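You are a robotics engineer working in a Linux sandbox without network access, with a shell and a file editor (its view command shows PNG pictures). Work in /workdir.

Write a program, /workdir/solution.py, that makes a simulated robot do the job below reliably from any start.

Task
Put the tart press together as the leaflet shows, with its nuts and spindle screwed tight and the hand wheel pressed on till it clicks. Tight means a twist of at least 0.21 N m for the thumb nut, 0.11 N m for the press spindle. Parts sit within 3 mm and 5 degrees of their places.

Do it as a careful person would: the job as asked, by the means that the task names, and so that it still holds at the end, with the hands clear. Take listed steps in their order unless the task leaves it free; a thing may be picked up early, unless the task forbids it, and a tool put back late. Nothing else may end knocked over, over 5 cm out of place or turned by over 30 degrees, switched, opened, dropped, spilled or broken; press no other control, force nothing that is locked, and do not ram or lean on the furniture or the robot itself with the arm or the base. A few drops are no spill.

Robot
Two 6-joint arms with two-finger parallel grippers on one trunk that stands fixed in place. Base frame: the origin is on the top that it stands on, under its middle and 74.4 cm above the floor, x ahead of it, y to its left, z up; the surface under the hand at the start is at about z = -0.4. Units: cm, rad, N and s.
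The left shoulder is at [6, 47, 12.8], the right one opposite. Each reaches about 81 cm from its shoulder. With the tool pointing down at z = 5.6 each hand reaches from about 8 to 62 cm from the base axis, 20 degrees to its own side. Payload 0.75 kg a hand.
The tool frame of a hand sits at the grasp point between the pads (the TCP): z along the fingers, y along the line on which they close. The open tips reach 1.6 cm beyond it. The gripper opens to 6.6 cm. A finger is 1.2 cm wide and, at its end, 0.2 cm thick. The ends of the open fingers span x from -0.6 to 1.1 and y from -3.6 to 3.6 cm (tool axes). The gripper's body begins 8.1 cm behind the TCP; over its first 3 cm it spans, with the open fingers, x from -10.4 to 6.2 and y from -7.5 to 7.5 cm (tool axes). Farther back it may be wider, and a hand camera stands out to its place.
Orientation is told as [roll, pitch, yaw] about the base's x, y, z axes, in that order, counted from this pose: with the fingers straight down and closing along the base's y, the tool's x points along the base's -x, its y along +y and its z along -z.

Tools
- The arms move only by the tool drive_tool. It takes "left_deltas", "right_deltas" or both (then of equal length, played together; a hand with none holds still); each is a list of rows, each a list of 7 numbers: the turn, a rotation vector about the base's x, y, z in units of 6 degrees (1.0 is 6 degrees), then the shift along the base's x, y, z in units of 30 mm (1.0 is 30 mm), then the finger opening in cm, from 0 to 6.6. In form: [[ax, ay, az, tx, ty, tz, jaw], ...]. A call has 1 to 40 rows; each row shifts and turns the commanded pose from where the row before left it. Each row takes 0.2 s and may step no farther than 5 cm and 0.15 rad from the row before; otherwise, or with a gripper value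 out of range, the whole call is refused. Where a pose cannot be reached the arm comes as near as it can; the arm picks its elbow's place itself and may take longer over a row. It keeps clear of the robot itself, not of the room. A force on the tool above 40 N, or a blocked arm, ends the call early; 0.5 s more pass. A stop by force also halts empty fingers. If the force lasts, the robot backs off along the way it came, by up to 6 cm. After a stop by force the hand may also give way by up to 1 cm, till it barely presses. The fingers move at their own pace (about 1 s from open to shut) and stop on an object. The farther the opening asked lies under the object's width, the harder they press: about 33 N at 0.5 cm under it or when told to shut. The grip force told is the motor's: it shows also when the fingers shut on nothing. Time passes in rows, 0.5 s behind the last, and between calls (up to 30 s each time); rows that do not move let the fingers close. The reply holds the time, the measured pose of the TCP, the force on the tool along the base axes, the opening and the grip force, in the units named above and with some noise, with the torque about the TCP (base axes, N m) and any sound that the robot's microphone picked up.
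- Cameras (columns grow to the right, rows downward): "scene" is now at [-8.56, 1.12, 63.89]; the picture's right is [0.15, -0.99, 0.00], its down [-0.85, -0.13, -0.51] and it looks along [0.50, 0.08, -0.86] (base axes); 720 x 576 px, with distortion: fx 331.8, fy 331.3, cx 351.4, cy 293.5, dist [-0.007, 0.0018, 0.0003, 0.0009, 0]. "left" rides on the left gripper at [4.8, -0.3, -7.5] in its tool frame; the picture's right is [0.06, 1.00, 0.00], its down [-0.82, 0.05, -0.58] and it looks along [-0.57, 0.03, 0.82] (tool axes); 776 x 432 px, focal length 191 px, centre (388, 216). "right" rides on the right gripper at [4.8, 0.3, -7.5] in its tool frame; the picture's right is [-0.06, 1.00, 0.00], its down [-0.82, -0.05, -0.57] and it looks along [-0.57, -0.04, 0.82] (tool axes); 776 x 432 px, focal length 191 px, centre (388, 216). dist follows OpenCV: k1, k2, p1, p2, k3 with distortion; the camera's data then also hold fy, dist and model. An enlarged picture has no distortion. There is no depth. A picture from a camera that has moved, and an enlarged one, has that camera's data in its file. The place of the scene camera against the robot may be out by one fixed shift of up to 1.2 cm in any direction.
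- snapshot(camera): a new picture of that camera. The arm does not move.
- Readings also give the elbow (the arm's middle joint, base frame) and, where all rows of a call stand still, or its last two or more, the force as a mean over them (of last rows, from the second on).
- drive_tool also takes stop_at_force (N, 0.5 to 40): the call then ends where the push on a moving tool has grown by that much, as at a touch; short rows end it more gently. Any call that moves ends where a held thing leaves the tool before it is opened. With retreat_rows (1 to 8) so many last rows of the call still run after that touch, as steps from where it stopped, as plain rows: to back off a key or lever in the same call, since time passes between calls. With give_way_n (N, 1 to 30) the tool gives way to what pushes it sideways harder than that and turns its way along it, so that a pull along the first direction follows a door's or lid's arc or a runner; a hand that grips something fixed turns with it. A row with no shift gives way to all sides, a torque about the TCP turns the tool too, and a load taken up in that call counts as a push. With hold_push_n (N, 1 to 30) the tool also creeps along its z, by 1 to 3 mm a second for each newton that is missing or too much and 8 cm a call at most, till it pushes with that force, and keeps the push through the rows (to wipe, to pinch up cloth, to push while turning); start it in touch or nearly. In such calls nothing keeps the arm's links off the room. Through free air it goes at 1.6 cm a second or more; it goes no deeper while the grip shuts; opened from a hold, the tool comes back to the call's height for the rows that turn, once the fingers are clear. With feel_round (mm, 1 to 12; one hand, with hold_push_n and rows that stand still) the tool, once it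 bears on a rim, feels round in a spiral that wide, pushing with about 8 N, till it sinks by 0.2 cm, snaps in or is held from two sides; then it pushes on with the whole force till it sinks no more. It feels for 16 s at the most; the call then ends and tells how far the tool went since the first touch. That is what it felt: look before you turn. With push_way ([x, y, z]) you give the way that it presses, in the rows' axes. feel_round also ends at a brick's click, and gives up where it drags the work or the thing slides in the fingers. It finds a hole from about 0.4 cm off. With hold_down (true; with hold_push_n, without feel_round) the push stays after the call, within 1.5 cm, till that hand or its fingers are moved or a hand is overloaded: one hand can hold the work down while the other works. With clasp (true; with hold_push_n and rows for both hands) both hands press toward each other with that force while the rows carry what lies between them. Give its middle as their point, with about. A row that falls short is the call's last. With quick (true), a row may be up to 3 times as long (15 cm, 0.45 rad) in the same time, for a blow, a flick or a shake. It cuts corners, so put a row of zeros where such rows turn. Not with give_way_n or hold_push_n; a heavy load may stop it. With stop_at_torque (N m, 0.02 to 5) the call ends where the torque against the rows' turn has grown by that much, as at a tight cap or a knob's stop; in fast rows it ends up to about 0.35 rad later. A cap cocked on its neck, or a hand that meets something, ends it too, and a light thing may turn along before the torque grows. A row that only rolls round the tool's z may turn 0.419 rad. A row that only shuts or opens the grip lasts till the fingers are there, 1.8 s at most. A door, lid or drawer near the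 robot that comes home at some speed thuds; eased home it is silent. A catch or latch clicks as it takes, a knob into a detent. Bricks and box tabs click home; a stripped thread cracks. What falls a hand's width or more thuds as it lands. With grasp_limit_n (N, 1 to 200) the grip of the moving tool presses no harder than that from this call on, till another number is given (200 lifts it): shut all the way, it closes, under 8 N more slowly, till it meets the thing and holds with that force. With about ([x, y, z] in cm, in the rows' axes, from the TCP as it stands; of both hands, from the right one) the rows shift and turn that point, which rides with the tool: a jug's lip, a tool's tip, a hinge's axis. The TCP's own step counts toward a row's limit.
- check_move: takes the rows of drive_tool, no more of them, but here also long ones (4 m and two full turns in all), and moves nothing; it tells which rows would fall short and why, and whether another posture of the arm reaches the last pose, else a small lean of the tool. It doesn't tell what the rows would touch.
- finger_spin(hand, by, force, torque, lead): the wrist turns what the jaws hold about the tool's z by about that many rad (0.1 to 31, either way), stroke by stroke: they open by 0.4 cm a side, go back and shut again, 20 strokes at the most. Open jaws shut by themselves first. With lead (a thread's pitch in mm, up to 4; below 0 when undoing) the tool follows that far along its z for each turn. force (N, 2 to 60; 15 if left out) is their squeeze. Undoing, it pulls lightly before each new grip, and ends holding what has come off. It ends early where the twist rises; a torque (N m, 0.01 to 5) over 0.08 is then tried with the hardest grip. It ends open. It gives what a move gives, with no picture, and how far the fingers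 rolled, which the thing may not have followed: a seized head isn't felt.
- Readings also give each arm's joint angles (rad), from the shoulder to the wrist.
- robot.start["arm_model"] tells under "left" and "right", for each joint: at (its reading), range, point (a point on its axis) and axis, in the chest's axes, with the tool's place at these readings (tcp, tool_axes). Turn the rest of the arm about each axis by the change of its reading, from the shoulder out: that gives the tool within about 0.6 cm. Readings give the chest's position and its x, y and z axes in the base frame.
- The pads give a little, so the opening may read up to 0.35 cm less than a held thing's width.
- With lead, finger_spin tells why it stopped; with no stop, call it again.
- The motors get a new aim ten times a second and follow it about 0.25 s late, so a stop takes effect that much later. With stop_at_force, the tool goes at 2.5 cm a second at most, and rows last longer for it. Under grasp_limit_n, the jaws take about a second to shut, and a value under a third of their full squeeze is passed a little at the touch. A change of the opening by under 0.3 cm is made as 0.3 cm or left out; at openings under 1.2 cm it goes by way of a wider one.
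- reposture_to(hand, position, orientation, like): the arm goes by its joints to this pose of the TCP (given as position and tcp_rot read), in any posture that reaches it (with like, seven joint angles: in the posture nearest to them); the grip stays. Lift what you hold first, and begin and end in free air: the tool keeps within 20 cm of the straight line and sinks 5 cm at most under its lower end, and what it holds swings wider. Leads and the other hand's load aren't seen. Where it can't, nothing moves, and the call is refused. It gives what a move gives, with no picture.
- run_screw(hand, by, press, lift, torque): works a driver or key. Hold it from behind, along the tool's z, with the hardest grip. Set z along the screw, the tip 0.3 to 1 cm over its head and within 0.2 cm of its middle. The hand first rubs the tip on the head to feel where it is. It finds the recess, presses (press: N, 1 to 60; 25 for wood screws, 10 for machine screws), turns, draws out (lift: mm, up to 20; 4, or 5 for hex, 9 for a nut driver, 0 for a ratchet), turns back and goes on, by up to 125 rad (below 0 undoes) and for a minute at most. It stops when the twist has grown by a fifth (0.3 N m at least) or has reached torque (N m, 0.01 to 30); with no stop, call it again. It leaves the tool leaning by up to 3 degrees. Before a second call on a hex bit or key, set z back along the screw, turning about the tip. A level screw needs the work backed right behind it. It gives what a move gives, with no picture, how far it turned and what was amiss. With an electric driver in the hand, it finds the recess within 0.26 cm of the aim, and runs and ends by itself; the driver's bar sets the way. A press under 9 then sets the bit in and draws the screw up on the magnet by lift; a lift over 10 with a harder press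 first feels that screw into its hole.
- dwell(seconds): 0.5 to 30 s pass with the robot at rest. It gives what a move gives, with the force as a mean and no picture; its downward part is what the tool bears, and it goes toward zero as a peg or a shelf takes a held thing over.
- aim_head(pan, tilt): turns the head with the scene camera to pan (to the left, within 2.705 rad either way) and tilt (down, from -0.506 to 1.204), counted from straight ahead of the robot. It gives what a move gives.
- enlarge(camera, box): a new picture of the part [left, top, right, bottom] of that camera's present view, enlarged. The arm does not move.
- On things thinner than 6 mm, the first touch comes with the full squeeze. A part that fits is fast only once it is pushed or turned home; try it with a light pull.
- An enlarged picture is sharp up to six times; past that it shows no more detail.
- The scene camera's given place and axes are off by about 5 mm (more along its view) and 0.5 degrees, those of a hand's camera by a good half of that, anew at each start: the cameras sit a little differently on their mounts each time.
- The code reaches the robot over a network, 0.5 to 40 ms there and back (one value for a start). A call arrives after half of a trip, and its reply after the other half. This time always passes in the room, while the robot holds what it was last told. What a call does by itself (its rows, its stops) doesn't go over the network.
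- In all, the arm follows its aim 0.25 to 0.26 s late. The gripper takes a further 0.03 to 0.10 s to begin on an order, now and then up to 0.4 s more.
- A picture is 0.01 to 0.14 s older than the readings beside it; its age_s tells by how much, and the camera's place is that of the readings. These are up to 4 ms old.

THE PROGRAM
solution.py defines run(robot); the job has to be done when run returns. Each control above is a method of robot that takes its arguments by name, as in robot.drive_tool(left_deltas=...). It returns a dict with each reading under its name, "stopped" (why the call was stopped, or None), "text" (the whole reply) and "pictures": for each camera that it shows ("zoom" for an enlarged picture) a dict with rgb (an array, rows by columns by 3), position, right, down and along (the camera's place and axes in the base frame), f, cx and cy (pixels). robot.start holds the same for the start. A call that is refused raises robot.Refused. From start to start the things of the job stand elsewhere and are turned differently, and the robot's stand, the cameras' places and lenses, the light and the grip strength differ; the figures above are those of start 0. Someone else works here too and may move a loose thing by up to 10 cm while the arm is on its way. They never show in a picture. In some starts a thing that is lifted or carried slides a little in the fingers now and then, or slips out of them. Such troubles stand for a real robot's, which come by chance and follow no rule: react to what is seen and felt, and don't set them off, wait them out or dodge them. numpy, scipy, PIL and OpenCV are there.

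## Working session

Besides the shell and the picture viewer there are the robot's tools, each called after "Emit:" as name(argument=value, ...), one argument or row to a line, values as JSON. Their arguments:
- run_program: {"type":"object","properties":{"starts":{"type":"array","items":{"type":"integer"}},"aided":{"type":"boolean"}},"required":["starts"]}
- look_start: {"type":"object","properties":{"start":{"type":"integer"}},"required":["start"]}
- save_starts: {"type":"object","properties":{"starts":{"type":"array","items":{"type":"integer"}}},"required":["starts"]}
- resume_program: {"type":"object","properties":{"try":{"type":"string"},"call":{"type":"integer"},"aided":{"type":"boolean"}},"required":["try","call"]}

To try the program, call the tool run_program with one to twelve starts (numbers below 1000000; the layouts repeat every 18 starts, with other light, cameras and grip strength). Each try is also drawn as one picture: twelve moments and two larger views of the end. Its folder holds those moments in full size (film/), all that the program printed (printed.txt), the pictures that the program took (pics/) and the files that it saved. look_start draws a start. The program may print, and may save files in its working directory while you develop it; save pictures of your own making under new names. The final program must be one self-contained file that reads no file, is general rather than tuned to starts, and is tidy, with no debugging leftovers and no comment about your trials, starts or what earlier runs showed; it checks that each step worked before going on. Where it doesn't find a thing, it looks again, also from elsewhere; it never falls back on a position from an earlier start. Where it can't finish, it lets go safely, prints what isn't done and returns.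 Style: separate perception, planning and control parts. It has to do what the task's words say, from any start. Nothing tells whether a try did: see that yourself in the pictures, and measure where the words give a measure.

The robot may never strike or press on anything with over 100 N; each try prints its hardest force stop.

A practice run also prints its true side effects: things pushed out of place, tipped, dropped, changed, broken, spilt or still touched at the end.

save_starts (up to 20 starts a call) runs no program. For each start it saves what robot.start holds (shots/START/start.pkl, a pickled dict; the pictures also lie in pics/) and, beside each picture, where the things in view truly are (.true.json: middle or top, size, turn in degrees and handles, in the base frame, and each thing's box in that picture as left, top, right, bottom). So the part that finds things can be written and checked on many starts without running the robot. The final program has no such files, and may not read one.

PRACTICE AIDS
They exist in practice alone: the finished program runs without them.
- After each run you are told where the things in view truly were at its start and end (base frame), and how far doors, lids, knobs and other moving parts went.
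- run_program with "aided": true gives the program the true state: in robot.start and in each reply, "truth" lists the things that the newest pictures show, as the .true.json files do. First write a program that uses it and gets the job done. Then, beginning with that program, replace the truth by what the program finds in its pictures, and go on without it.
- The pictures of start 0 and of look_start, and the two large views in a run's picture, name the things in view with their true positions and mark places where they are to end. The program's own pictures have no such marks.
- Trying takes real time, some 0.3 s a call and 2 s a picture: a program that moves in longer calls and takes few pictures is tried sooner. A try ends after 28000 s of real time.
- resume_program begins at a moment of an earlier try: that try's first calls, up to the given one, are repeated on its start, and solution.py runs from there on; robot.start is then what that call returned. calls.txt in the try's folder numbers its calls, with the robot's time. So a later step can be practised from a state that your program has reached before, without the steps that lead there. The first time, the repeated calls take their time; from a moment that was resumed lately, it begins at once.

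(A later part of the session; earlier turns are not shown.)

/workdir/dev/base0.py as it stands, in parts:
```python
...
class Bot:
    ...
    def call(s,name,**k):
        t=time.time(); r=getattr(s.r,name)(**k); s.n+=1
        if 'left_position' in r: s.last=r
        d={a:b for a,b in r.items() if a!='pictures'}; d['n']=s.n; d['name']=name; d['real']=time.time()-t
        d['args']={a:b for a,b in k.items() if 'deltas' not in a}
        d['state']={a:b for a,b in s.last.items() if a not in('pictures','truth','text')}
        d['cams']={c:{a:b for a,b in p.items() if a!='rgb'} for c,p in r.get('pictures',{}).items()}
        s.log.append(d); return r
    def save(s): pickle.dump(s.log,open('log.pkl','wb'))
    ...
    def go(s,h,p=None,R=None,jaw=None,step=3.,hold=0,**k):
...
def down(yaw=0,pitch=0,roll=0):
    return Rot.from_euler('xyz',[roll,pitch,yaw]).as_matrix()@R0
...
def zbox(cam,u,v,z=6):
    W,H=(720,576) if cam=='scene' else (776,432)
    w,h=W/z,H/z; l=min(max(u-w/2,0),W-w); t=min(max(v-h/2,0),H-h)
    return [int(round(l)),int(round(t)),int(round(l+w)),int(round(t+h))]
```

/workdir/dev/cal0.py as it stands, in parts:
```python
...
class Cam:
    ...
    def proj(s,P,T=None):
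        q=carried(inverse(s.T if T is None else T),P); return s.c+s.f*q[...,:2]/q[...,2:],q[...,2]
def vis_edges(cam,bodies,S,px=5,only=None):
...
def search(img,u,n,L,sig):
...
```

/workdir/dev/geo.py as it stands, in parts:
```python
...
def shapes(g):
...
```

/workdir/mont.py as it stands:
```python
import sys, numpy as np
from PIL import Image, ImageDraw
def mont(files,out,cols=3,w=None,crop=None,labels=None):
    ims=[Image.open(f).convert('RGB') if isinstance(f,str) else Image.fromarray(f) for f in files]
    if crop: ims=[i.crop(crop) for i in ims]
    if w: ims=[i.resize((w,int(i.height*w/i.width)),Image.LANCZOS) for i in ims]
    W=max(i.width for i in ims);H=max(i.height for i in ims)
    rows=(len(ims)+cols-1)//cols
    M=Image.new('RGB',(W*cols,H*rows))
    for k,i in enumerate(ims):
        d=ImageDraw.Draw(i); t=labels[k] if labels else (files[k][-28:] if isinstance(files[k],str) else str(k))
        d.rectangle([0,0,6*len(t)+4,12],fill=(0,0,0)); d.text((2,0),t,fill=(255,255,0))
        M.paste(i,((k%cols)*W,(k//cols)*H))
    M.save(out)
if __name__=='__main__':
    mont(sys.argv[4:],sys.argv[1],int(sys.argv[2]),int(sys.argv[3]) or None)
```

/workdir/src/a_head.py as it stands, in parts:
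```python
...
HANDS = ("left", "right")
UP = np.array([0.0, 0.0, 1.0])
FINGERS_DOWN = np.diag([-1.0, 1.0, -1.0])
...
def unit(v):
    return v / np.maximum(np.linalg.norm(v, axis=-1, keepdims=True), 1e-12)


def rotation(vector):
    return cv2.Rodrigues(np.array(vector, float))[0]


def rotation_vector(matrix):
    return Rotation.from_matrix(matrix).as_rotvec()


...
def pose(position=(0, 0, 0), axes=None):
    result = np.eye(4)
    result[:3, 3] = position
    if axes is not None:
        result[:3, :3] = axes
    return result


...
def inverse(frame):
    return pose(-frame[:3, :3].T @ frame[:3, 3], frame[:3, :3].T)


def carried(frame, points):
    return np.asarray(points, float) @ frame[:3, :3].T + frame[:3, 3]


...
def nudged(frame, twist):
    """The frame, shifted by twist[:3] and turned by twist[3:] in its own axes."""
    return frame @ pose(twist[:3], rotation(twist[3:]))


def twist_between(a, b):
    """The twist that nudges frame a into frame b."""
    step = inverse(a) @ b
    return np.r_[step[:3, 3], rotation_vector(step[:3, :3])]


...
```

View /workdir/pics/m.png

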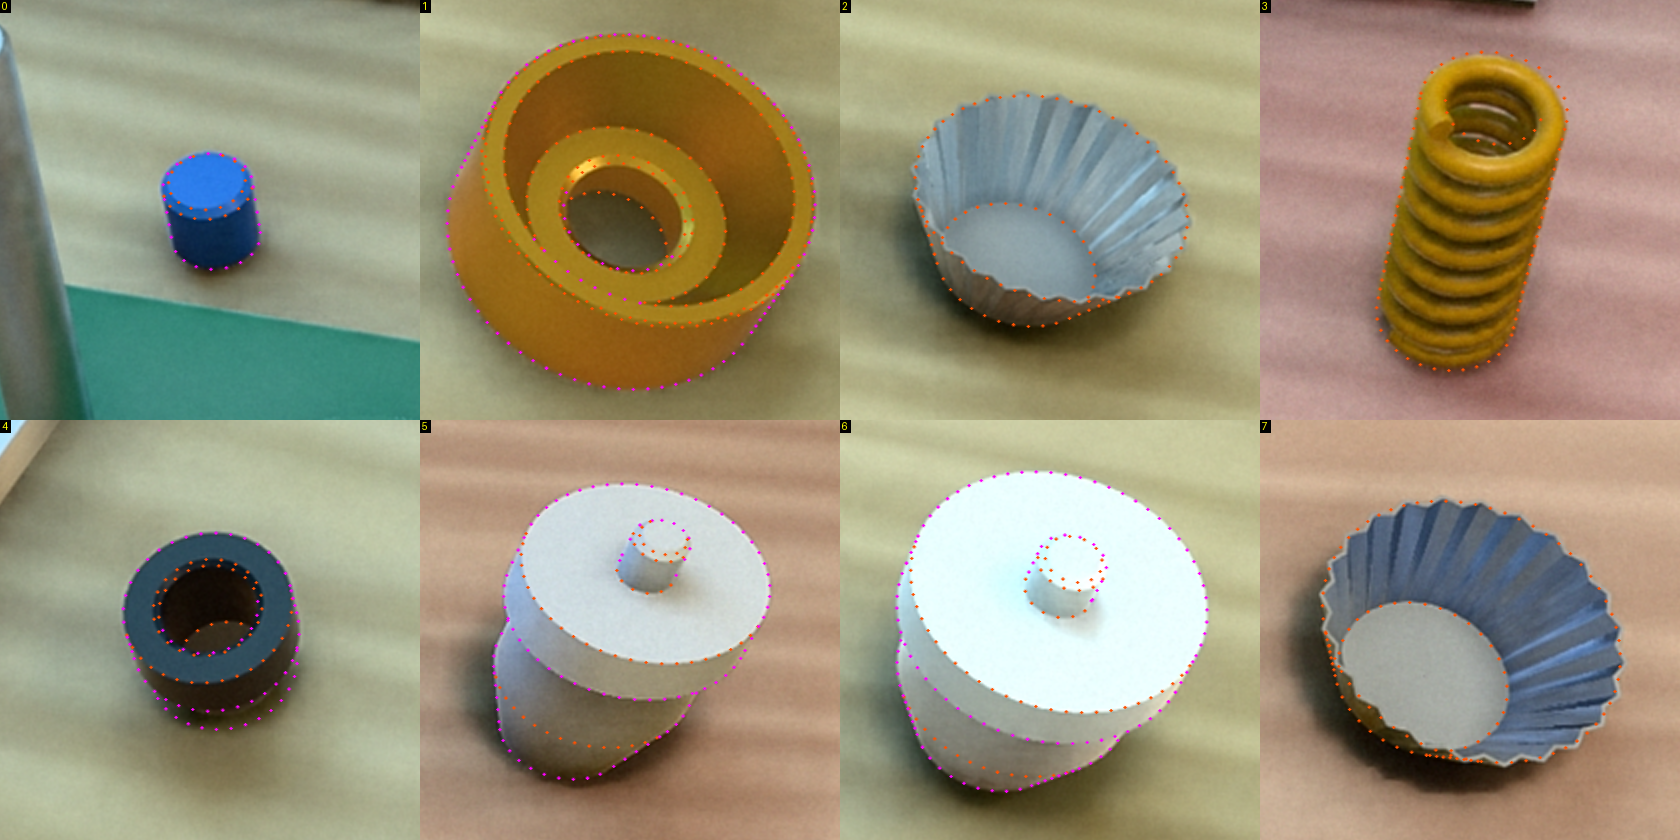

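```bash
cd /workdir && cat >> dev/cal0.py <<'EOF'
def fingermask(rgb):
    m=(cv2.GaussianBlur(rgb,(0,0),1).max(2)<75).astype(np.uint8); m[:150]=0
    return cv2.dilate(cv2.morphologyEx(m,cv2.MORPH_OPEN,np.ones((5,5),np.uint8)),np.ones((11,11),np.uint8))>0
def coarse(c,B,S,mask,span,step,blur):
    ed=vis_edges(c,B,S,px=5); P=np.concatenate([carried(B[e['k']][1],e['E'][:,:3]) for e in ed]); n=np.concatenate([e['n'] for e in ed]); w=np.concatenate([e['E'][:,9] for e in ed])
    sel=np.flatnonzero(w>.5); sel=sel[::max(1,len(sel)//250)]; P,n=P[sel],n[sel]
    im=cv2.GaussianBlur(c.rgb.astype(np.float32),(0,0),blur); gx=cv2.Sobel(im,-1,1,0);gy=cv2.Sobel(im,-1,0,1); H,W=mask.shape
    a=np.radians(np.arange(-span,span+.01,step)); X=np.array(list(itertools.product(a,a,a))); q=carried(inverse(c.T),P)
    Q=np.einsum('pi,kij->kpj',q,Rotation.from_rotvec(X).as_matrix()); U=np.round(c.c+c.f*Q[...,:2]/Q[...,2:]).astype(int)
    ok=(U[...,0]>=0)&(U[...,0]<W)&(U[...,1]>=0)&(U[...,1]<H); U[~ok]=0; ok&=~mask[U[...,1],U[...,0]]
    g=np.sqrt(np.linalg.norm(gx[U[...,1],U[...,0]]*n[:,0,None]+gy[U[...,1],U[...,0]]*n[:,1,None],axis=2)); g[~ok]=np.mean(g[ok])
    c.T=nudged(c.T,np.r_[0,0,0,X[g.mean(1).argmax()]])
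def fitcam(c,B,S,mask,sched=((8,5,3,1.2),(6,3,2,1),(4,2,1.2,.7),(3,1.5,.8,.5),(3,1.5,.6,.5))):
    for L,sig,cs,bl in sched:
        img=cv2.GaussianBlur(c.rgb.astype(np.float32),(0,0),bl); ed=vis_edges(c,B,S,px=3)
        P=np.concatenate([carried(B[e['k']][1],e['E'][:,:3]) for e in ed]); u,n,w0=[np.concatenate([f(e) for e in ed]) for f in(lambda e:e['u'],lambda e:e['n'],lambda e:e['E'][:,9])]
        w0=w0*~mask[u[:,1].astype(int),u[:,0].astype(int)]
        for _ in range(3):
            u=c.proj(P)[0]; r,w=search(img,u,n,L,sig); w=w*w0/(1+(r/cs)**2)**2
            J=np.stack([((c.proj(P,nudged(c.T,1e-6*np.eye(6)[j]))[0]-u)*n).sum(1)/1e-6 for j in range(6)],1)
            H=J.T@(J*w[:,None])+np.diag([1,1,1,100,100,100]); c.T=nudged(c.T,np.linalg.solve(H,J.T@(w*r)))
    return ((np.abs(r)<1)*w0).sum()/w0.sum(),w0.sum(),np.linalg.inv(H)
EOF
cat > dev/cal3.py <<'EOF'
exec(open('/workdir/dev/cal0.py').read())
g,sc=pickle.load(open('/workdir/dev/scene1.pkl','rb')); S=shapes(g); out=[]
st=int(sys.argv[1])
d=f'/workdir/runs/004_start{st}/'; log=pickle.load(open(d+'log.pkl','rb')); B=sc[st][1]
for h in ('right','left'):
    cams=[Cam(p) for p in sorted(glob.glob(d+f'pics/*{h}.png'))[1:]]; ls=[l for l in log if l['name']=='snapshot' and l['args']['camera']==h]
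    mask=fingermask(np.median([c.rgb for c in cams[:15]],0).astype(np.uint8))
    for c,l in zip(cams,ls):
        try:
            coarse(c,B,S,mask,9,1,2); q,n,C=fitcam(c,B,S,mask)
        except ValueError: continue
        s=l['state']; T=pose(s[h+'_position'],Rotation.from_euler('xyz',s[h+'_tcp_rot']).as_matrix()@FINGERS_DOWN); Tt=c.T@inverse(c.T0)@T
        out.append(dict(st=st,h=h,q=q,n=n,C=C,T0=c.T0,T=c.T,s=s,path=c.path,Tr=T))
        if st==0 and len(out)%2==0: print(h[0],f'{q:.2f} {n:4.0f}',T[:3,3].round(0),'dp',(Tt-T)[:3,3].round(2),'dr',np.degrees(rotation_vector(Tt[:3,:3]@T[:3,:3].T)).round(1),np.round(s[h+'_joint angles'],1)[[0,1,3,4,5,6]])
pickle.dump(out,open(f'/workdir/dev/hand{st}.pkl','wb')); print(np.sort([o['q'] for o in out]).round(2)[::4])
EOF
export OMP_NUM_THREADS=1 OPENBLAS_NUM_THREADS=1; time (python3 dev/cal3.py 0 & python3 dev/cal3.py 1 & python3 dev/cal3.py 2; wait)
```

```text
[0.73 0.79 0.81 0.83 0.84 0.85 0.86 0.86 0.87 0.88 0.89 0.9  0.91 0.92
 0.92]
[0.65 0.68 0.75 0.76 0.77 0.8  0.82 0.83 0.84 0.85 0.87 0.88 0.9  0.92
 0.94]
r 0.94  537 [ 42. -10.  25.] dp [-0.27  0.18 -0.04] dr [ 0.2 -0.3 -1.7] [ 0.8  0.8  0.3 -0.   2.1  1.3]
r 0.90 1017 [26. -1. 26.] dp [-0.53  0.21 -0.03] dr [-0.1 -0.  -1.8] [1.2 0.6 0.6 0.  2.  0.6]
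r 0.92  877 [36. -8. 25.] dp [-0.4  -0.06  0.14] dr [-0.3 -0.  -1.8] [ 0.9  0.8  0.3  0.1  2.2 -0.3]
r 0.90 1002 [ 40. -10.  26.] dp [-0.38  0.19  0.01] dr [ 0.2  0.2 -1.8] [ 0.8  0.5  0.7 -0.   1.8  0.4]
r 0.90  878 [29. -5. 26.] dp [-0.33 -0.19 -0.03] dr [-0.   0.6 -1.8] [ 1.   0.4  0.9  0.1  1.8 -0.6]
r 0.89  961 [ 31. -23.  25.] dp [-0.27 -0.22  0.1 ] dr [ 0.   0.6 -1.8] [ 0.6 -0.1  1.6  0.3  1.6 -1. ]
r 0.92  266 [ 40. -11.  26.] dp [-0.09  0.68 -0.1 ] dr [-0.6 -0.2 -1.9] [ 0.9  0.7  0.5 -0.2  2.   1.4]
r 0.88  700 [ 28. -23.  23.] dp [-0.42 -0.02  0.12] dr [ 0.2  0.3 -1.9] [ 0.8 -0.2  1.8  0.   1.5 -0.3]
r 0.96  295 [ 46. -15.  23.] dp [-0.07  0.33  0.09] dr [ 0.2 -0.3 -1.8] [ 0.7  0.6  0.6 -0.1  1.9  1.6]
r 0.71   40 [ 42. -32.  24.] dp [ 0.18 -2.36  1.24] dr [-14.8  -5.9   3.4] [ 0.5  0.1  1.4 -0.1  1.6  0.8]
r 0.83  690 [ 52. -29.  26.] dp [-0.17  0.04  0.15] dr [ 0.3  0.5 -1.9] [ 0.4  0.5  0.8  0.   1.8 -0.3]
r 0.90  443 [ 39. -30.  22.] dp [-0.39  0.01  0.17] dr [ 0.4  0.1 -2. ] [ 0.5  0.   1.6  0.   1.5 -0.4]
r 0.90 1066 [ 31. -13.  21.] dp [-0.25 -0.14  0.13] dr [-0.4  0.4 -1.9] [ 0.9  0.3  1.2  0.2  1.8 -0.6]
r 0.85  283 [ 31. -38.  25.] dp [-0.53  0.55  0.18] dr [ 0.1 -0.8 -2.1] [ 0.4 -0.3  1.8 -0.1  1.6  0.7]
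l 0.91  982 [41.  9. 22.] dp [0.17 0.26 0.06] dr [-1.9  1.5  2.1] [ 0.8  0.7  0.6 -0.   1.9  1.1]
l 0.85 1328 [30. 22. 19.] dp [-0.06 -0.12  0.04] dr [-2.1  1.1  2.8] [ 0.8 -0.1  1.8  0.   1.4  0.1]
l 0.90  904 [44. 21. 23.] dp [ 0.2  -0.11 -0.06] dr [-1.9  1.2  2.3] [ 0.6  0.4  1.1  0.   1.7 -0.3]
l 0.83 1052 [21. -2. 24.] dp [0.01 0.11 0.22] dr [-1.4  1.7  2. ] [1.3 0.6 0.6 0.  1.9 0.5]
l 0.79  893 [21. -2. 21.] dp [ 0.15 -0.06  0.18] dr [-1.6  2.1  2.1] [ 1.4  0.6  0.7 -0.2  1.8  0.4]
l 0.82 1259 [23.  6. 20.] dp [-0.05 -0.03  0.19] dr [-1.6  1.7  2.5] [1.2 0.3 1.3 0.  1.6 0.6]
l 0.87 1225 [32. 19. 20.] dp [-0.01 -0.13  0.09] dr [-2.   1.2  2.8] [ 0.8  0.1  1.6  0.   1.5 -0. ]
l 0.88 1170 [35.  5. 20.] dp [-0.13  0.2   0.23] dr [-1.7  1.5  2.3] [0.9 0.6 0.9 0.1 1.7 1.6]
l 0.90  927 [46. 16. 20.] dp [ 0.03 -0.12  0.02] dr [-2.   1.   2.3] [ 0.6  0.5  0.9  0.   1.7 -0.8]
l 0.84 1383 [39. 19. 20.] dp [-0.06 -0.31  0.08] dr [-1.9  1.   2.7] [ 0.7  0.3  1.3  0.   1.6 -1. ]
l 0.84 1242 [27. 13. 23.] dp [-0.07 -0.03  0.13] dr [-1.9  1.5  2.5] [ 1.   0.1  1.4 -0.   1.6  0.3]
l 0.87 1120 [34.  4. 21.] dp [-0.13  0.26  0.19] dr [-1.7  1.2  2.1] [ 1.   0.6  0.7 -0.   1.8  1.6]
l 0.89 1162 [35.  4. 22.] dp [ 0.18 -0.02  0.22] dr [-1.4  1.9  2.1] [0.9 0.6 0.7 0.2 1.8 0.4]
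l 0.89  949 [43.  9. 25.] dp [-0.2   0.3  -0.16] dr [-2.5  1.1  2. ] [ 1.   0.6  0.7 -0.4  1.7  2.6]
l 0.80 1050 [34. 27. 21.] dp [-0.08 -0.32 -0.12] dr [-1.1  1.9  2.7] [ 0.8 -0.1  1.7 -0.3  1.5  2.9]
[0.69 0.8  0.82 0.83 0.84 0.85 0.86 0.87 0.88 0.89 0.9  0.9  0.9  0.92
 0.94]
numpy/_core/fromnumeric.py:3860: RuntimeWarning: Mean of empty slice.
  return _methods._mean(a, axis=axis, dtype=dtype,
numpy/_core/_methods.py:144: RuntimeWarning: invalid value encountered in scalar divide
  ret = ret.dtype.type(ret / rcount)
<string>:58: RuntimeWarning: Mean of empty slice.
numpy/_core/_methods.py:136: RuntimeWarning: invalid value encountered in divide
  ret = um.true_divide(

real	1m6.578s
user	1m57.101s
sys	0m10.175s
```

```bash
cd /workdir && cat > dev/kin1.py <<'EOF'
exec(open('/workdir/dev/cal0.py').read())
np.set_printoptions(suppress=True,linewidth=200,precision=2)
J6=[0,1,3,4,5,6]
def chain(m,q):
    T=pose([0,0,12.8]); out=[]; fr=[]
    for j in J6:
        p=np.array(m['point'][j]);a=unit(np.array(m['axis'][j])); out.append((carried(T,p),T[:3,:3]@a))
        R=rotation(a*(q[j]-m['at'][j])); T=T@pose(p-R@p,R); fr.append(T)
    return out,T@pose(m['tcp'],np.array(m['tool_axes']).T),fr
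def feats(m,o,prev,names):
    h=o['h']; q=np.array(o['s'][h+'_joint angles']); ch,Tt,fr=chain(m,q); C=o['T0']; Rc=C[:3,:3]; pc=C[:3,3]; q6=q[J6]
    rot=lambda p,a:np.r_[Rc.T@np.cross(a,pc-p),Rc.T@a]; sh=lambda a:np.r_[Rc.T@a,0,0,0]
    jr=[rot(*c) for c in ch]; F=[];D=np.radians(1)
    tcp=Tt[:3,3]; ms=[(1,.8,(ch[1][0]+ch[2][0])/2),(2,.7,(ch[2][0]+ch[4][0])/2),(5,.8,ch[4][0]*.5+tcp*.5)]
    tau=[sum(mm*.098*np.cross(c-ch[j][0],-UP)@ch[j][1] for k,mm,c in ms if k>=j) for j in range(6)]
    for n in names:
        if n=='off': F+=[(n,x*D,2) for x in jr]
        if n=='cam': F+=[(n,x*s,.4) for x,s in zip(np.eye(6),[1,1,1,D,D,D])]
        if n=='baseT': F+=[(n,sh(a),.5) for a in np.eye(3)]
        if n=='baseR': F+=[(n,rot(ch[0][0],a)*D,1) for a in np.eye(3)[:2]]
        if n=='sag': F+=[(n,jr[j]*tau[j]*D,1) for j in (1,2,3,4)]
        if n=='gain': F+=[(n,jr[j]*(q6[j]-[.8,.3,1.1,0,1.7,0][j])*D,1) for j in range(6)]
        if n=='dir': F+=[(n,jr[j]*np.sign(q6[j]-prev[j])*D,.5) for j in range(6)]
        if n=='gsign': F+=[(n,jr[j]*np.tanh(tau[j]/.03)*D,.5) for j in (3,4)]
        if n=='len': F+=[(n,sh(unit(ch[2][0]-ch[1][0])),.3),(n,sh(unit(ch[4][0]-ch[2][0])),.3)]
        if n=='twist': F+=[(n,rot(ch[j][0],unit(np.cross(ch[j][1],ch[j-1][1])))*D,.5) for j in (1,3,4,5)]
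        if n=='tcpR': F+=[(n,rot(tcp,a)*D,2) for a in np.eye(3)]
        if n=='sin': F+=[(n,jr[j]*f(q6[j])*D,.5) for j in range(6) for f in(np.sin,np.cos)]
        if n=='sin2': F+=[(n,jr[j]*f(2*q6[j])*D,.5) for j in range(6) for f in(np.sin,np.cos)]
    return F
data={}
for st in range(3):
    out=pickle.load(open(f'/workdir/dev/hand{st}.pkl','rb')); am=pickle.load(open(f'/workdir/shots/{st}/start.pkl','rb'))['arm_model']
    for h in HANDS: data[st,h]=(am[h],[o for o in out if o['h']==h])
def test(names,show=False):
    R=[]
    for key,(m,O) in data.items():
        A=[];y=[];W=[];M=[]
        for o,p in zip(O[1:],O):
            if o['n']<500 or o['q']<.75: continue
            F=feats(m,o,np.array(p['s'][o['h']+'_joint angles'])[J6],names); A.append(np.array([f[1] for f in F]).T); y.append(twist_between(o['T0'],o['T'])); W.append(np.linalg.inv(o['C']+np.diag([.03]*3+[.001]*3)**2)); M.append(o['T0'][:3,:3])
        P=np.diag([1/f[2]**2 for f in F]); H=sum(a.T@w@a for a,w in zip(A,W))+P; b=sum(a.T@w@v for a,w,v in zip(A,W,y)); x=np.linalg.solve(H,b)
        for a,w,v,Rc in zip(A,W,y,M): r=v-a@np.linalg.solve(H-a.T@w@a,b-a.T@w@v); R.append(np.r_[Rc@r[:3]*10,np.degrees(Rc@r[3:])])
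        if show: print(key,*[f'{n}{x[[f[0]==n for f in F]]}' for n in names])
    print(names,'LOO rms mm/deg',np.sqrt(np.mean(np.square(R),0)))
if __name__=='__main__':
    b=['off','cam']; test(b)
    for e in ('baseT','baseR','sag','gain','dir','gsign','len','twist','tcpR','sin','sin2'): test(b+[e])
    al=b+['baseT','baseR','sag','gain','dir','gsign','len','twist','tcpR']; test(al,True)
    for e in al[2:]: print('without',e,end=' '); test([a for a in al if a!=e])
EOF
python3 dev/kin1.py | sed "s/\['off', 'cam', 'base.*\] LOO/ LOO/"
```

```text
['off', 'cam'] LOO rms mm/deg [2.16 1.67 1.18 0.3  0.37 0.09]
 LOO rms mm/deg [2.   1.37 1.18 0.3  0.36 0.09]
 LOO rms mm/deg [2.06 1.55 1.05 0.28 0.37 0.1 ]
['off', 'cam', 'sag'] LOO rms mm/deg [2.14 1.75 1.21 0.32 0.37 0.09]
['off', 'cam', 'gain'] LOO rms mm/deg [2.12 1.78 1.26 0.32 0.37 0.11]
['off', 'cam', 'dir'] LOO rms mm/deg [2.16 1.67 1.24 0.31 0.37 0.1 ]
['off', 'cam', 'gsign'] LOO rms mm/deg [2.16 1.68 1.19 0.3  0.37 0.1 ]
['off', 'cam', 'len'] LOO rms mm/deg [2.18 1.66 1.25 0.3  0.37 0.1 ]
['off', 'cam', 'twist'] LOO rms mm/deg [2.05 1.65 1.2  0.3  0.37 0.11]
['off', 'cam', 'tcpR'] LOO rms mm/deg [2.14 1.64 1.17 0.28 0.37 0.08]
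['off', 'cam', 'sin'] LOO rms mm/deg [2.09 1.79 1.29 0.32 0.38 0.11]
['off', 'cam', 'sin2'] LOO rms mm/deg [2.09 1.86 1.3  0.33 0.38 0.11]
(0, 'left') off[-0.53 -0.83 -0.26  1.8  -0.41  1.83] cam[ 0.13  0.27 -0.26 -0.24  0.03 -0.1 ] baseT[-0.03  0.1  -0.32] baseR[0.2  0.61] sag[ 0.03  0.08 -0.58 -1.41] gain[ 0.16 -0.25 -0.04  0.06 -0.2  -0.02] dir[-0.06 -0.02 -0.01 -0.02  0.01 -0.  ] gsign[-0.02  0.05] len[-0.04 -0.09] twist[-0.28 -0.07 -0.03  0.13] tcpR[-0.11  0.22  0.12]
(0, 'right') off[-0.19  0.21 -1.18  0.45  0.67  1.27] cam[ 0.17 -0.11 -0.21 -0.1   0.18  0.18] baseT[-0.07 -0.23 -0.08] baseR[-0.14 -0.23] sag[ 0.02  0.21 -0.03 -0.4 ] gain[ 0.12  0.44  0.28 -0.05  0.02 -0.05] dir[ 0.    0.02 -0.01 -0.01 -0.    0.01] gsign[0.02 0.02] len[-0.06  0.27] twist[-0.57  0.04 -0.03  0.18] tcpR[ 0.41 -0.03 -0.58]
(1, 'left') off[-0.   -1.34  0.35 -0.31 -1.99 -3.47] cam[ 0.19 -0.07  0.    0.19  0.05  0.21] baseT[-0.35 -0.05 -0.25] baseR[-0.06  0.27] sag[ 0.13  0.04 -0.22  0.28] gain[ 0.04 -0.48 -0.04  0.23 -0.03  0.04] dir[-0.03  0.04  0.07  0.01  0.06 -0.02] gsign[ 0.07 -0.04] len[ 0.09 -0.01] twist[-0.52  0.11  0.13  0.13] tcpR[ 0.1   0.32 -0.04]
(1, 'right') off[-1.21 -0.12 -0.02  3.51  0.95  0.98] cam[ 0.   -0.11 -0.08 -0.58  0.16  0.16] baseT[ 0.21 -0.22 -0.1 ] baseR[0.36 0.26] sag[-0.09  0.18 -0.04 -0.66] gain[ 0.08  0.45 -0.37  0.1  -0.26 -0.02] dir[ 0.   -0.01 -0.04 -0.01 -0.03  0.03] gsign[0.07 0.02] len[0.15 0.36] twist[-0.45 -0.03 -0.03  0.2 ] tcpR[-0.01 -0.24  0.21]
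(2, 'left') off[ 1.61 -1.74 -0.5  -5.23 -1.82  1.44] cam[-0.2   0.42 -0.44 -0.05 -0.11 -0.08] baseT[-0.66 -0.37 -0.46] baseR[ 0.31 -0.64] sag[ 0.31  0.16 -0.17 -0.86] gain[ 0.06 -1.43 -0.08  0.22 -0.3  -0.04] dir[-0.03 -0.1  -0.08 -0.   -0.01  0.03] gsign[ 0.01 -0.03] len[-0.07  0.1 ] twist[ 0.28 -0.27 -0.16 -0.14] tcpR[-0.16 -0.03 -0.36]
(2, 'right') off[ 0.09  0.07  0.18 -0.67  0.98 -1.64] cam[-0.09  0.26 -0.43 -0.33  0.5   0.26] baseT[-0.14  0.06  0.05] baseR[-0.87  0.77] sag[-0.11 -0.12 -0.28  0.35] gain[-0.06  0.22 -0.07  0.31 -0.01 -0.03] dir[-0.01  0.01 -0.02 -0.02 -0.01 -0.01] gsign[-0.04 -0.08] len[-0.08  0.05] twist[ 0.2   0.2   0.28 -0.11] tcpR[ 0.19 -0.66  0.32]
 LOO rms mm/deg [2.15 1.42 1.18 0.29 0.4  0.1 ]
without baseT  LOO rms mm/deg [2.16 1.61 1.21 0.29 0.4  0.11]
without baseR  LOO rms mm/deg [2.12 1.4  1.32 0.29 0.4  0.1 ]
without sag  LOO rms mm/deg [2.13 1.39 1.15 0.29 0.4  0.09]
without gain  LOO rms mm/deg [2.13 1.38 1.15 0.28 0.4  0.09]
without dir  LOO rms mm/deg [2.14 1.43 1.14 0.29 0.4  0.09]
without gsign  LOO rms mm/deg [2.15 1.41 1.18 0.29 0.4  0.09]
without len  LOO rms mm/deg [2.15 1.41 1.18 0.29 0.4  0.1 ]
without twist  LOO rms mm/deg [2.09 1.42 1.17 0.29 0.39 0.09]
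without tcpR  LOO rms mm/deg [2.09 1.39 1.2  0.28 0.39 0.09]
```

```bash
cd /workdir && cat > dev/kin2.py <<'EOF'
__name__='x'
exec(open('/workdir/dev/kin1.py').read())
names=['off','cam','baseT','baseR']
for key in ((0,'left'),(2,'left')):
    m,O=data[key];A=[];y=[];W=[];M=[]
    for o,p in zip(O[1:],O):
        if o['n']<500 or o['q']<.75: continue
        F=feats(m,o,np.array(p['s'][o['h']+'_joint angles'])[J6],names); A.append(np.array([f[1] for f in F]).T); y.append(twist_between(o['T0'],o['T'])); W.append(np.linalg.inv(o['C']+np.diag([.03]*3+[.001]*3)**2)); M.append((o,p))
    P=np.diag([1/f[2]**2 for f in F]); H=sum(a.T@w@a for a,w in zip(A,W))+P; b=sum(a.T@w@v for a,w,v in zip(A,W,y)); x=np.linalg.solve(H,b)
    for a,v,(o,p) in list(zip(A,y,M))[:16]:
        r=v-a@x; q=np.array(o['s'][o['h']+'_joint angles']); Rc=rotation(UP*q[0])@o['T0'][:3,:3]
        print('mm',(Rc@r[:3]*10).round(1),'deg',np.degrees(Rc@r[3:]),'sd',(np.sqrt(np.trace(o['C'][:3,:3]))*10).round(1),'dq',(q-p['s'][o['h']+'_joint angles'])[J6],'q6 %.1f'%q[6])
EOF
python3 dev/kin2.py
```

```text
mm [ 1.2  1.7 -0.2] deg [-0.34  0.23  0.11] sd 0.4 dq [ 0.    0.13 -0.33  0.01  0.2  -0.53] q6 0.6
mm [-0.4 -0.4 -0.4] deg [ 0.03 -0.08 -0.  ] sd 0.4 dq [-0.04 -0.85  1.5   0.02 -0.69 -0.47] q6 0.1
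mm [-4.8 -3.5 -1.9] deg [ 0.62 -0.83 -0.07] sd 0.9 dq [ 0.43  0.65 -1.07 -0.01  0.46 -0.14] q6 -0.0
mm [ 1.4  0.8 -0.7] deg [-0.15  0.38 -0.03] sd 0.4 dq [-0.62 -0.21  0.36  0.   -0.13 -0.29] q6 -0.3
mm [-0.4  0.5  0.7] deg [-0.12  0.04  0.01] sd 0.7 dq [ 0.22 -0.77  0.9  -0.05 -0.1   1.38] q6 1.1
mm [-0.7 -1.  -0.9] deg [ 0.2  -0.02  0.04] sd 0.6 dq [ 0.46  1.03 -1.38  0.04  0.3  -0.58] q6 0.5
mm [-0.2 -0.3 -0.1] deg [ 0.03  0.   -0.01] sd 0.5 dq [-0.18 -0.49  0.92 -0.01 -0.4   0.41] q6 0.9
mm [1.5 0.8 0.1] deg [-0.11  0.29  0.02] sd 0.5 dq [ 0.26  0.47 -0.76 -0.22  0.28 -0.46] q6 0.4
mm [ 1.3 -3.7 -1.1] deg [ 0.68  0.33 -0.1 ] sd 0.8 dq [-0.84 -0.24  0.27  0.21 -0.06  0.81] q6 1.3
mm [ 0.3 -0.7 -0.3] deg [ 0.13 -0.01 -0.03] sd 0.4 dq [ 0.65 -0.08  0.24  0.02 -0.16 -0.68] q6 0.6
mm [ 0.2 -0.5 -0.4] deg [-0.02  0.09 -0.06] sd 0.6 dq [-0.09  0.3  -0.6   0.24  0.26  0.13] q6 0.7
mm [-0.1  0.   0.2] deg [-0.06 -0.02  0.02] sd 0.5 dq [-0.27 -0.52  0.91 -0.23 -0.33 -0.74] q6 -0.0
mm [-0.7 -0.2 -0.1] deg [ 0.03 -0.12 -0.02] sd 0.4 dq [ 0.29  0.18 -0.32 -0.03  0.12  1.41] q6 1.4
mm [-1.1  0.4  0.2] deg [-0.12 -0.17 -0.09] sd 0.4 dq [-0.19  0.29 -0.37  0.14  0.05  0.19] q6 1.6
mm [-0.8 -0.2 -0.4] deg [ 0.04 -0.13 -0.03] sd 0.4 dq [ 0.24 -0.24  0.36 -0.14 -0.06 -0.21] q6 1.4
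mm [-0.8  0.1 -0.3] deg [ 0.03  0.02 -0.01] sd 0.6 dq [-0.52  0.23 -0.36  0.03  0.12 -2.15] q6 -0.8
mm [0.8 6.4 6. ] deg [-1.3  -0.07  0.04] sd 0.6 dq [ 0.    0.12 -0.31  0.    0.19 -0.47] q6 0.7
mm [ 1.  -0.6 -0.1] deg [ 0.05  0.18 -0.1 ] sd 0.4 dq [-0.04 -0.86  1.53  0.03 -0.71 -0.46] q6 0.2
mm [ 1.5 -0.3  0.5] deg [ 0.05  0.19 -0.04] sd 0.7 dq [ 0.22 -0.77  0.89 -0.04 -0.09  1.38] q6 1.1
mm [-0.8 -0.8 -1.5] deg [ 0.16 -0.1   0.08] sd 0.5 dq [ 0.45  1.02 -1.36  0.03  0.28 -0.59] q6 0.6
mm [ 0.1 -0.6  0. ] deg [ 0.01  0.09 -0.1 ] sd 0.5 dq [-0.17 -0.47  0.88  0.   -0.38  0.41] q6 1.0
mm [-0.3 -0.2  0.5] deg [-0.04  0.    0.21] sd 0.6 dq [ 0.26  0.46 -0.74 -0.23  0.27 -0.46] q6 0.5
mm [ 1.6  0.3 -0.7] deg [0.09 0.29 0.02] sd 1.0 dq [-0.83 -0.23  0.26  0.22 -0.04  0.81] q6 1.3
mm [-0.3 -0.5 -0.2] deg [ 0.04 -0.07 -0.1 ] sd 0.4 dq [ 0.65 -0.09  0.25  0.01 -0.17 -0.67] q6 0.6
mm [-0.4 -1.  -1.3] deg [ 0.11 -0.   -0.04] sd 0.5 dq [-0.09  0.3  -0.6   0.24  0.26  0.12] q6 0.8
mm [1.5 0.  0.1] deg [-0.02  0.3  -0.13] sd 0.5 dq [-0.26 -0.51  0.91 -0.23 -0.33 -0.73] q6 0.0
mm [ 0.  -0.3 -0.2] deg [ 0.01  0.02 -0.01] sd 0.6 dq [-0.19  0.29 -0.39  0.14  0.06  0.19] q6 1.6
mm [-0.3 -1.9 -1.2] deg [ 0.5   0.14 -0.05] sd 0.3 dq [ 0.14 -0.01  0.11 -0.06  0.18  1.93] q6 1.2
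mm [-1.2 -1.  -0.4] deg [ 0.23 -0.17  0.16] sd 0.5 dq [-0.09 -0.26  0.33  0.06 -0.32 -2.18] q6 -1.0
mm [1.4 0.1 0. ] deg [ 0.01  0.31 -0.03] sd 0.9 dq [-0.19 -0.24  0.27 -0.03 -0.04  2.05] q6 1.1
mm [-0.8  0.8  0. ] deg [-0.07 -0.21 -0.06] sd 0.6 dq [ 0.52  0.07 -0.16 -0.03  0.02 -0.69] q6 0.4
mm [-1.2  2.7 -1.2] deg [-0.38 -0.33  0.1 ] sd 0.8 dq [-0.29  0.65 -1.1   0.06  0.5  -1.26] q6 -0.9
```

```bash
cd /workdir
cat > dev/e3.py <<'EOF'
def run(robot):
    b=Bot(robot)
    b.go('left',[22,50,30],down())
    c=b.call('snapshot',camera='scene')['pictures']['scene']
    az=np.arctan2(42,22)
    b.go('right',[28,-5,32],down(az))
    b.go('right',[33,4,32],down(az,-1.5))
    def shot(z=3):
        p,R=b.pose('right'); u,v=proj(c,p-R[:,2]*10); b.call('enlarge',camera='scene',box=zbox('scene',u,v,z))
    for a in np.linspace(-np.pi*5/6,np.pi*5/6,11):
        b.go('right',R=down(az,-1.5)@Rot.from_rotvec([0,0,a]).as_matrix()); shot(2.6)
    b.go('right',R=down(az,-1.5))
    for a in (-np.pi/2,-np.pi/4,0,np.pi/4,np.pi/2):
        b.go('right',R=down(az,-1.5)@Rot.from_rotvec([0,0,a]).as_matrix(),jaw=0,hold=2); shot(2.6)
    b.go('right',[20,-8,25],down(az),jaw=6.6)
    for a in (0.,.8,1.6,2.4):
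        b.go('right',[16,-5,20],down(0,-.5)@Rot.from_rotvec([0,0,-a]).as_matrix()); shot(2.2)
    b.go('right',[13,-12,20],down(2.)); b.go('right',[13,-12,5],down(2.))
    for j in (6.6,5,3.5,2,1,0):
        b.go('right',jaw=j,hold=3); b.call('snapshot',camera='right'); b.call('enlarge',camera='right',box=zbox('right',388,236,3)); print(j,b.last['right_grip_width'])
    def look(h,P,z):
        cc=b.call('snapshot',camera=h)['pictures'][h]; u,v=proj(cc,P); b.call('enlarge',camera=h,box=zbox(h,u,v,z))
    b.go('right',[13,-12,9],down(1.25),jaw=6.6)
    b.go('right',[14.5,-2,5],down(1.25,-.87)); look('right',[17.6,7.3,.7],6); look('right',[25.7,6,1],4)
    b.go('right',[18,-10,14],down(.3)); b.go('right',[22,-31,14],down(.3)); b.go('right',[24,-31,10],down(.4,-.7)); look('right',[35,-26,1],6); look('right',[34.9,-15.5,2.3],5)
    b.go('right',[22,-31,24],down(.3)); b.go('right',[36,-26,9],down(.5)); look('right',[35,-26,1],4); look('right',[47.6,-21.2,.6],5)
    b.go('right',[22,-40,28],down(0))
    b.go('left',[24,38,20],down(-.5)); b.go('left',[24,37,5],down(-.5)); look('left',[25,38,.5],4)
    b.go('left',[24,38,22],down(-.5)); b.go('left',[44,50,22],down(0)); 
    for p,y in (([44,50,9],.6),([46,60,9],-1.),([48,50,9],0)):
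        b.go('left',p,down(y)); look('left',[49,55,1],4); b.call('enlarge',camera='left',box=zbox('left',388,170,2))
    b.go('left',[30,40,24],down(0)); b.go('left',[20,13,24],down(0)); b.go('left',[22,13,12],down(0,-.5)); look('left',[39.3,13.4,8],2)
    b.go('left',[20,13,24],down(0))
    for p,y,P,z in (([39,23,21],0,[39.8,22.8,14],3),([39,23,21],-1.5,[39.8,22.8,10],2),([39,13,21],0,[39.3,13.4,2],2.5),([39,13,21],-1.5,[39.3,13.4,2],2),([33,13,21],0,[39.3,13.4,2],5)):
        b.go('left',p,down(y)); look('left',P,z)
    b.save()
EOF
cat dev/base0.py dev/e3.py > solution.py
```

```text
(no output)
```

Emit:
run_program(
  starts=[0],
  aided=true,
)

```text
start 0: the program ran to its end; ended at 118 s after 125 calls; force stops 0; side effects: none; picture: runs/005_start0/film.png
truly, at the start (base frame, cm): tart press base middle [39.3, 13.4, 7.9], turned -93.0 degrees; centring peg middle [48.9, 22.4, 0.4], turned 146.0 degrees; cup die middle [25.4, -15.6, 0.9], turned 173.0 degrees; fluted tart tin middle [47.6, -21.2, 0.6], turned -179.0 degrees; pillar spring middle [50.8, -14.0, 3.1], turned 16.0 degrees; guide bush middle [20.6, 16.3, 0.7], turned 64.0 degrees; shell punch middle [34.9, -15.5, 2.3], turned -53.0 degrees; centring peg middle [41.4, -6.4, 0.4], turned -138.0 degrees; cup die middle [25.7, 6.0, 0.9], turned 112.0 degrees; fluted tart tin middle [49.2, -1.5, 0.6], turned 118.0 degrees; pillar spring middle [27.5, -22.5, 3.1], turned 85.0 degrees; guide bush middle [17.6, 7.3, 0.7], turned 20.0 degrees; shell punch middle [9.9, -28.0, 2.3], turned 97.0 degrees; punch plate middle [16.9, 26.2, 0.2], turned 160.0 degrees; pressure bar middle [47.8, 37.3, 0.2], turned 132.0 degrees; press bridge middle [38.1, 40.4, 0.8], turned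 -89.0 degrees
truly, at the end (base frame, cm): tart press base middle [39.3, 13.4, 7.9], turned -93.0 degrees; centring peg middle [48.9, 22.4, 0.4], turned 146.0 degrees; cup die middle [25.4, -15.6, 0.9], turned 173.0 degrees; fluted tart tin middle [47.6, -21.2, 0.6], turned -179.0 degrees; pillar spring middle [50.8, -14.0, 3.1], turned 16.0 degrees; guide bush middle [20.6, 16.3, 0.7], turned 64.0 degrees; shell punch middle [34.9, -15.5, 2.3], turned -53.0 degrees; centring peg middle [41.4, -6.4, 0.4], turned -138.0 degrees; cup die middle [25.7, 6.0, 0.9], turned 112.0 degrees; fluted tart tin middle [49.2, -1.5, 0.6], turned 118.0 degrees; pillar spring middle [27.5, -22.5, 3.1], turned 85.0 degrees; guide bush middle [17.6, 7.3, 0.7], turned 20.0 degrees; shell punch middle [9.9, -28.0, 2.3], turned 97.0 degrees; punch plate middle [16.9, 26.2, 0.2], turned 160.0 degrees; pressure bar middle [47.8, 37.3, 0.2], turned 132.0 degrees; press bridge middle [38.1, 40.4, 0.8], turned -89.0 degrees
6.6 6.57
5 4.97
3.5 3.47
2 1.98
1 0.94
0 0.0
STOPPED stopped in row 7 (right hand): the arm was blocked; the commanded pose is now the measured one
```

```bash
cd /workdir && python3 - <<'EOF'
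import glob,pickle
from mont import mont
z=sorted(glob.glob('runs/005_start0/pics/*zoom.png')); print(len(z))
log=pickle.load(open('runs/005_start0/log.pkl','rb'))
for l in log:
    if l['stopped']: print(l['n'],l['state']['right_position'],l['state']['right_joint angles'],l['state']['right_tcp_rot'])
mont([z[i] for i in (0,2,5,11,13,16)],'pics/m.png',3,560)
mont([z[i] for i in (20,23,26,28,29,32,33,35,40,41,42,44)],'pics/m2.png',3,600)
EOF
```

```text
45
68 [25.24, 6.73, 11.92] [1.239, 0.84, 0.0, 1.831, 0.037, -1.639, -0.351] [-2.644, -0.946, -2.534]
```

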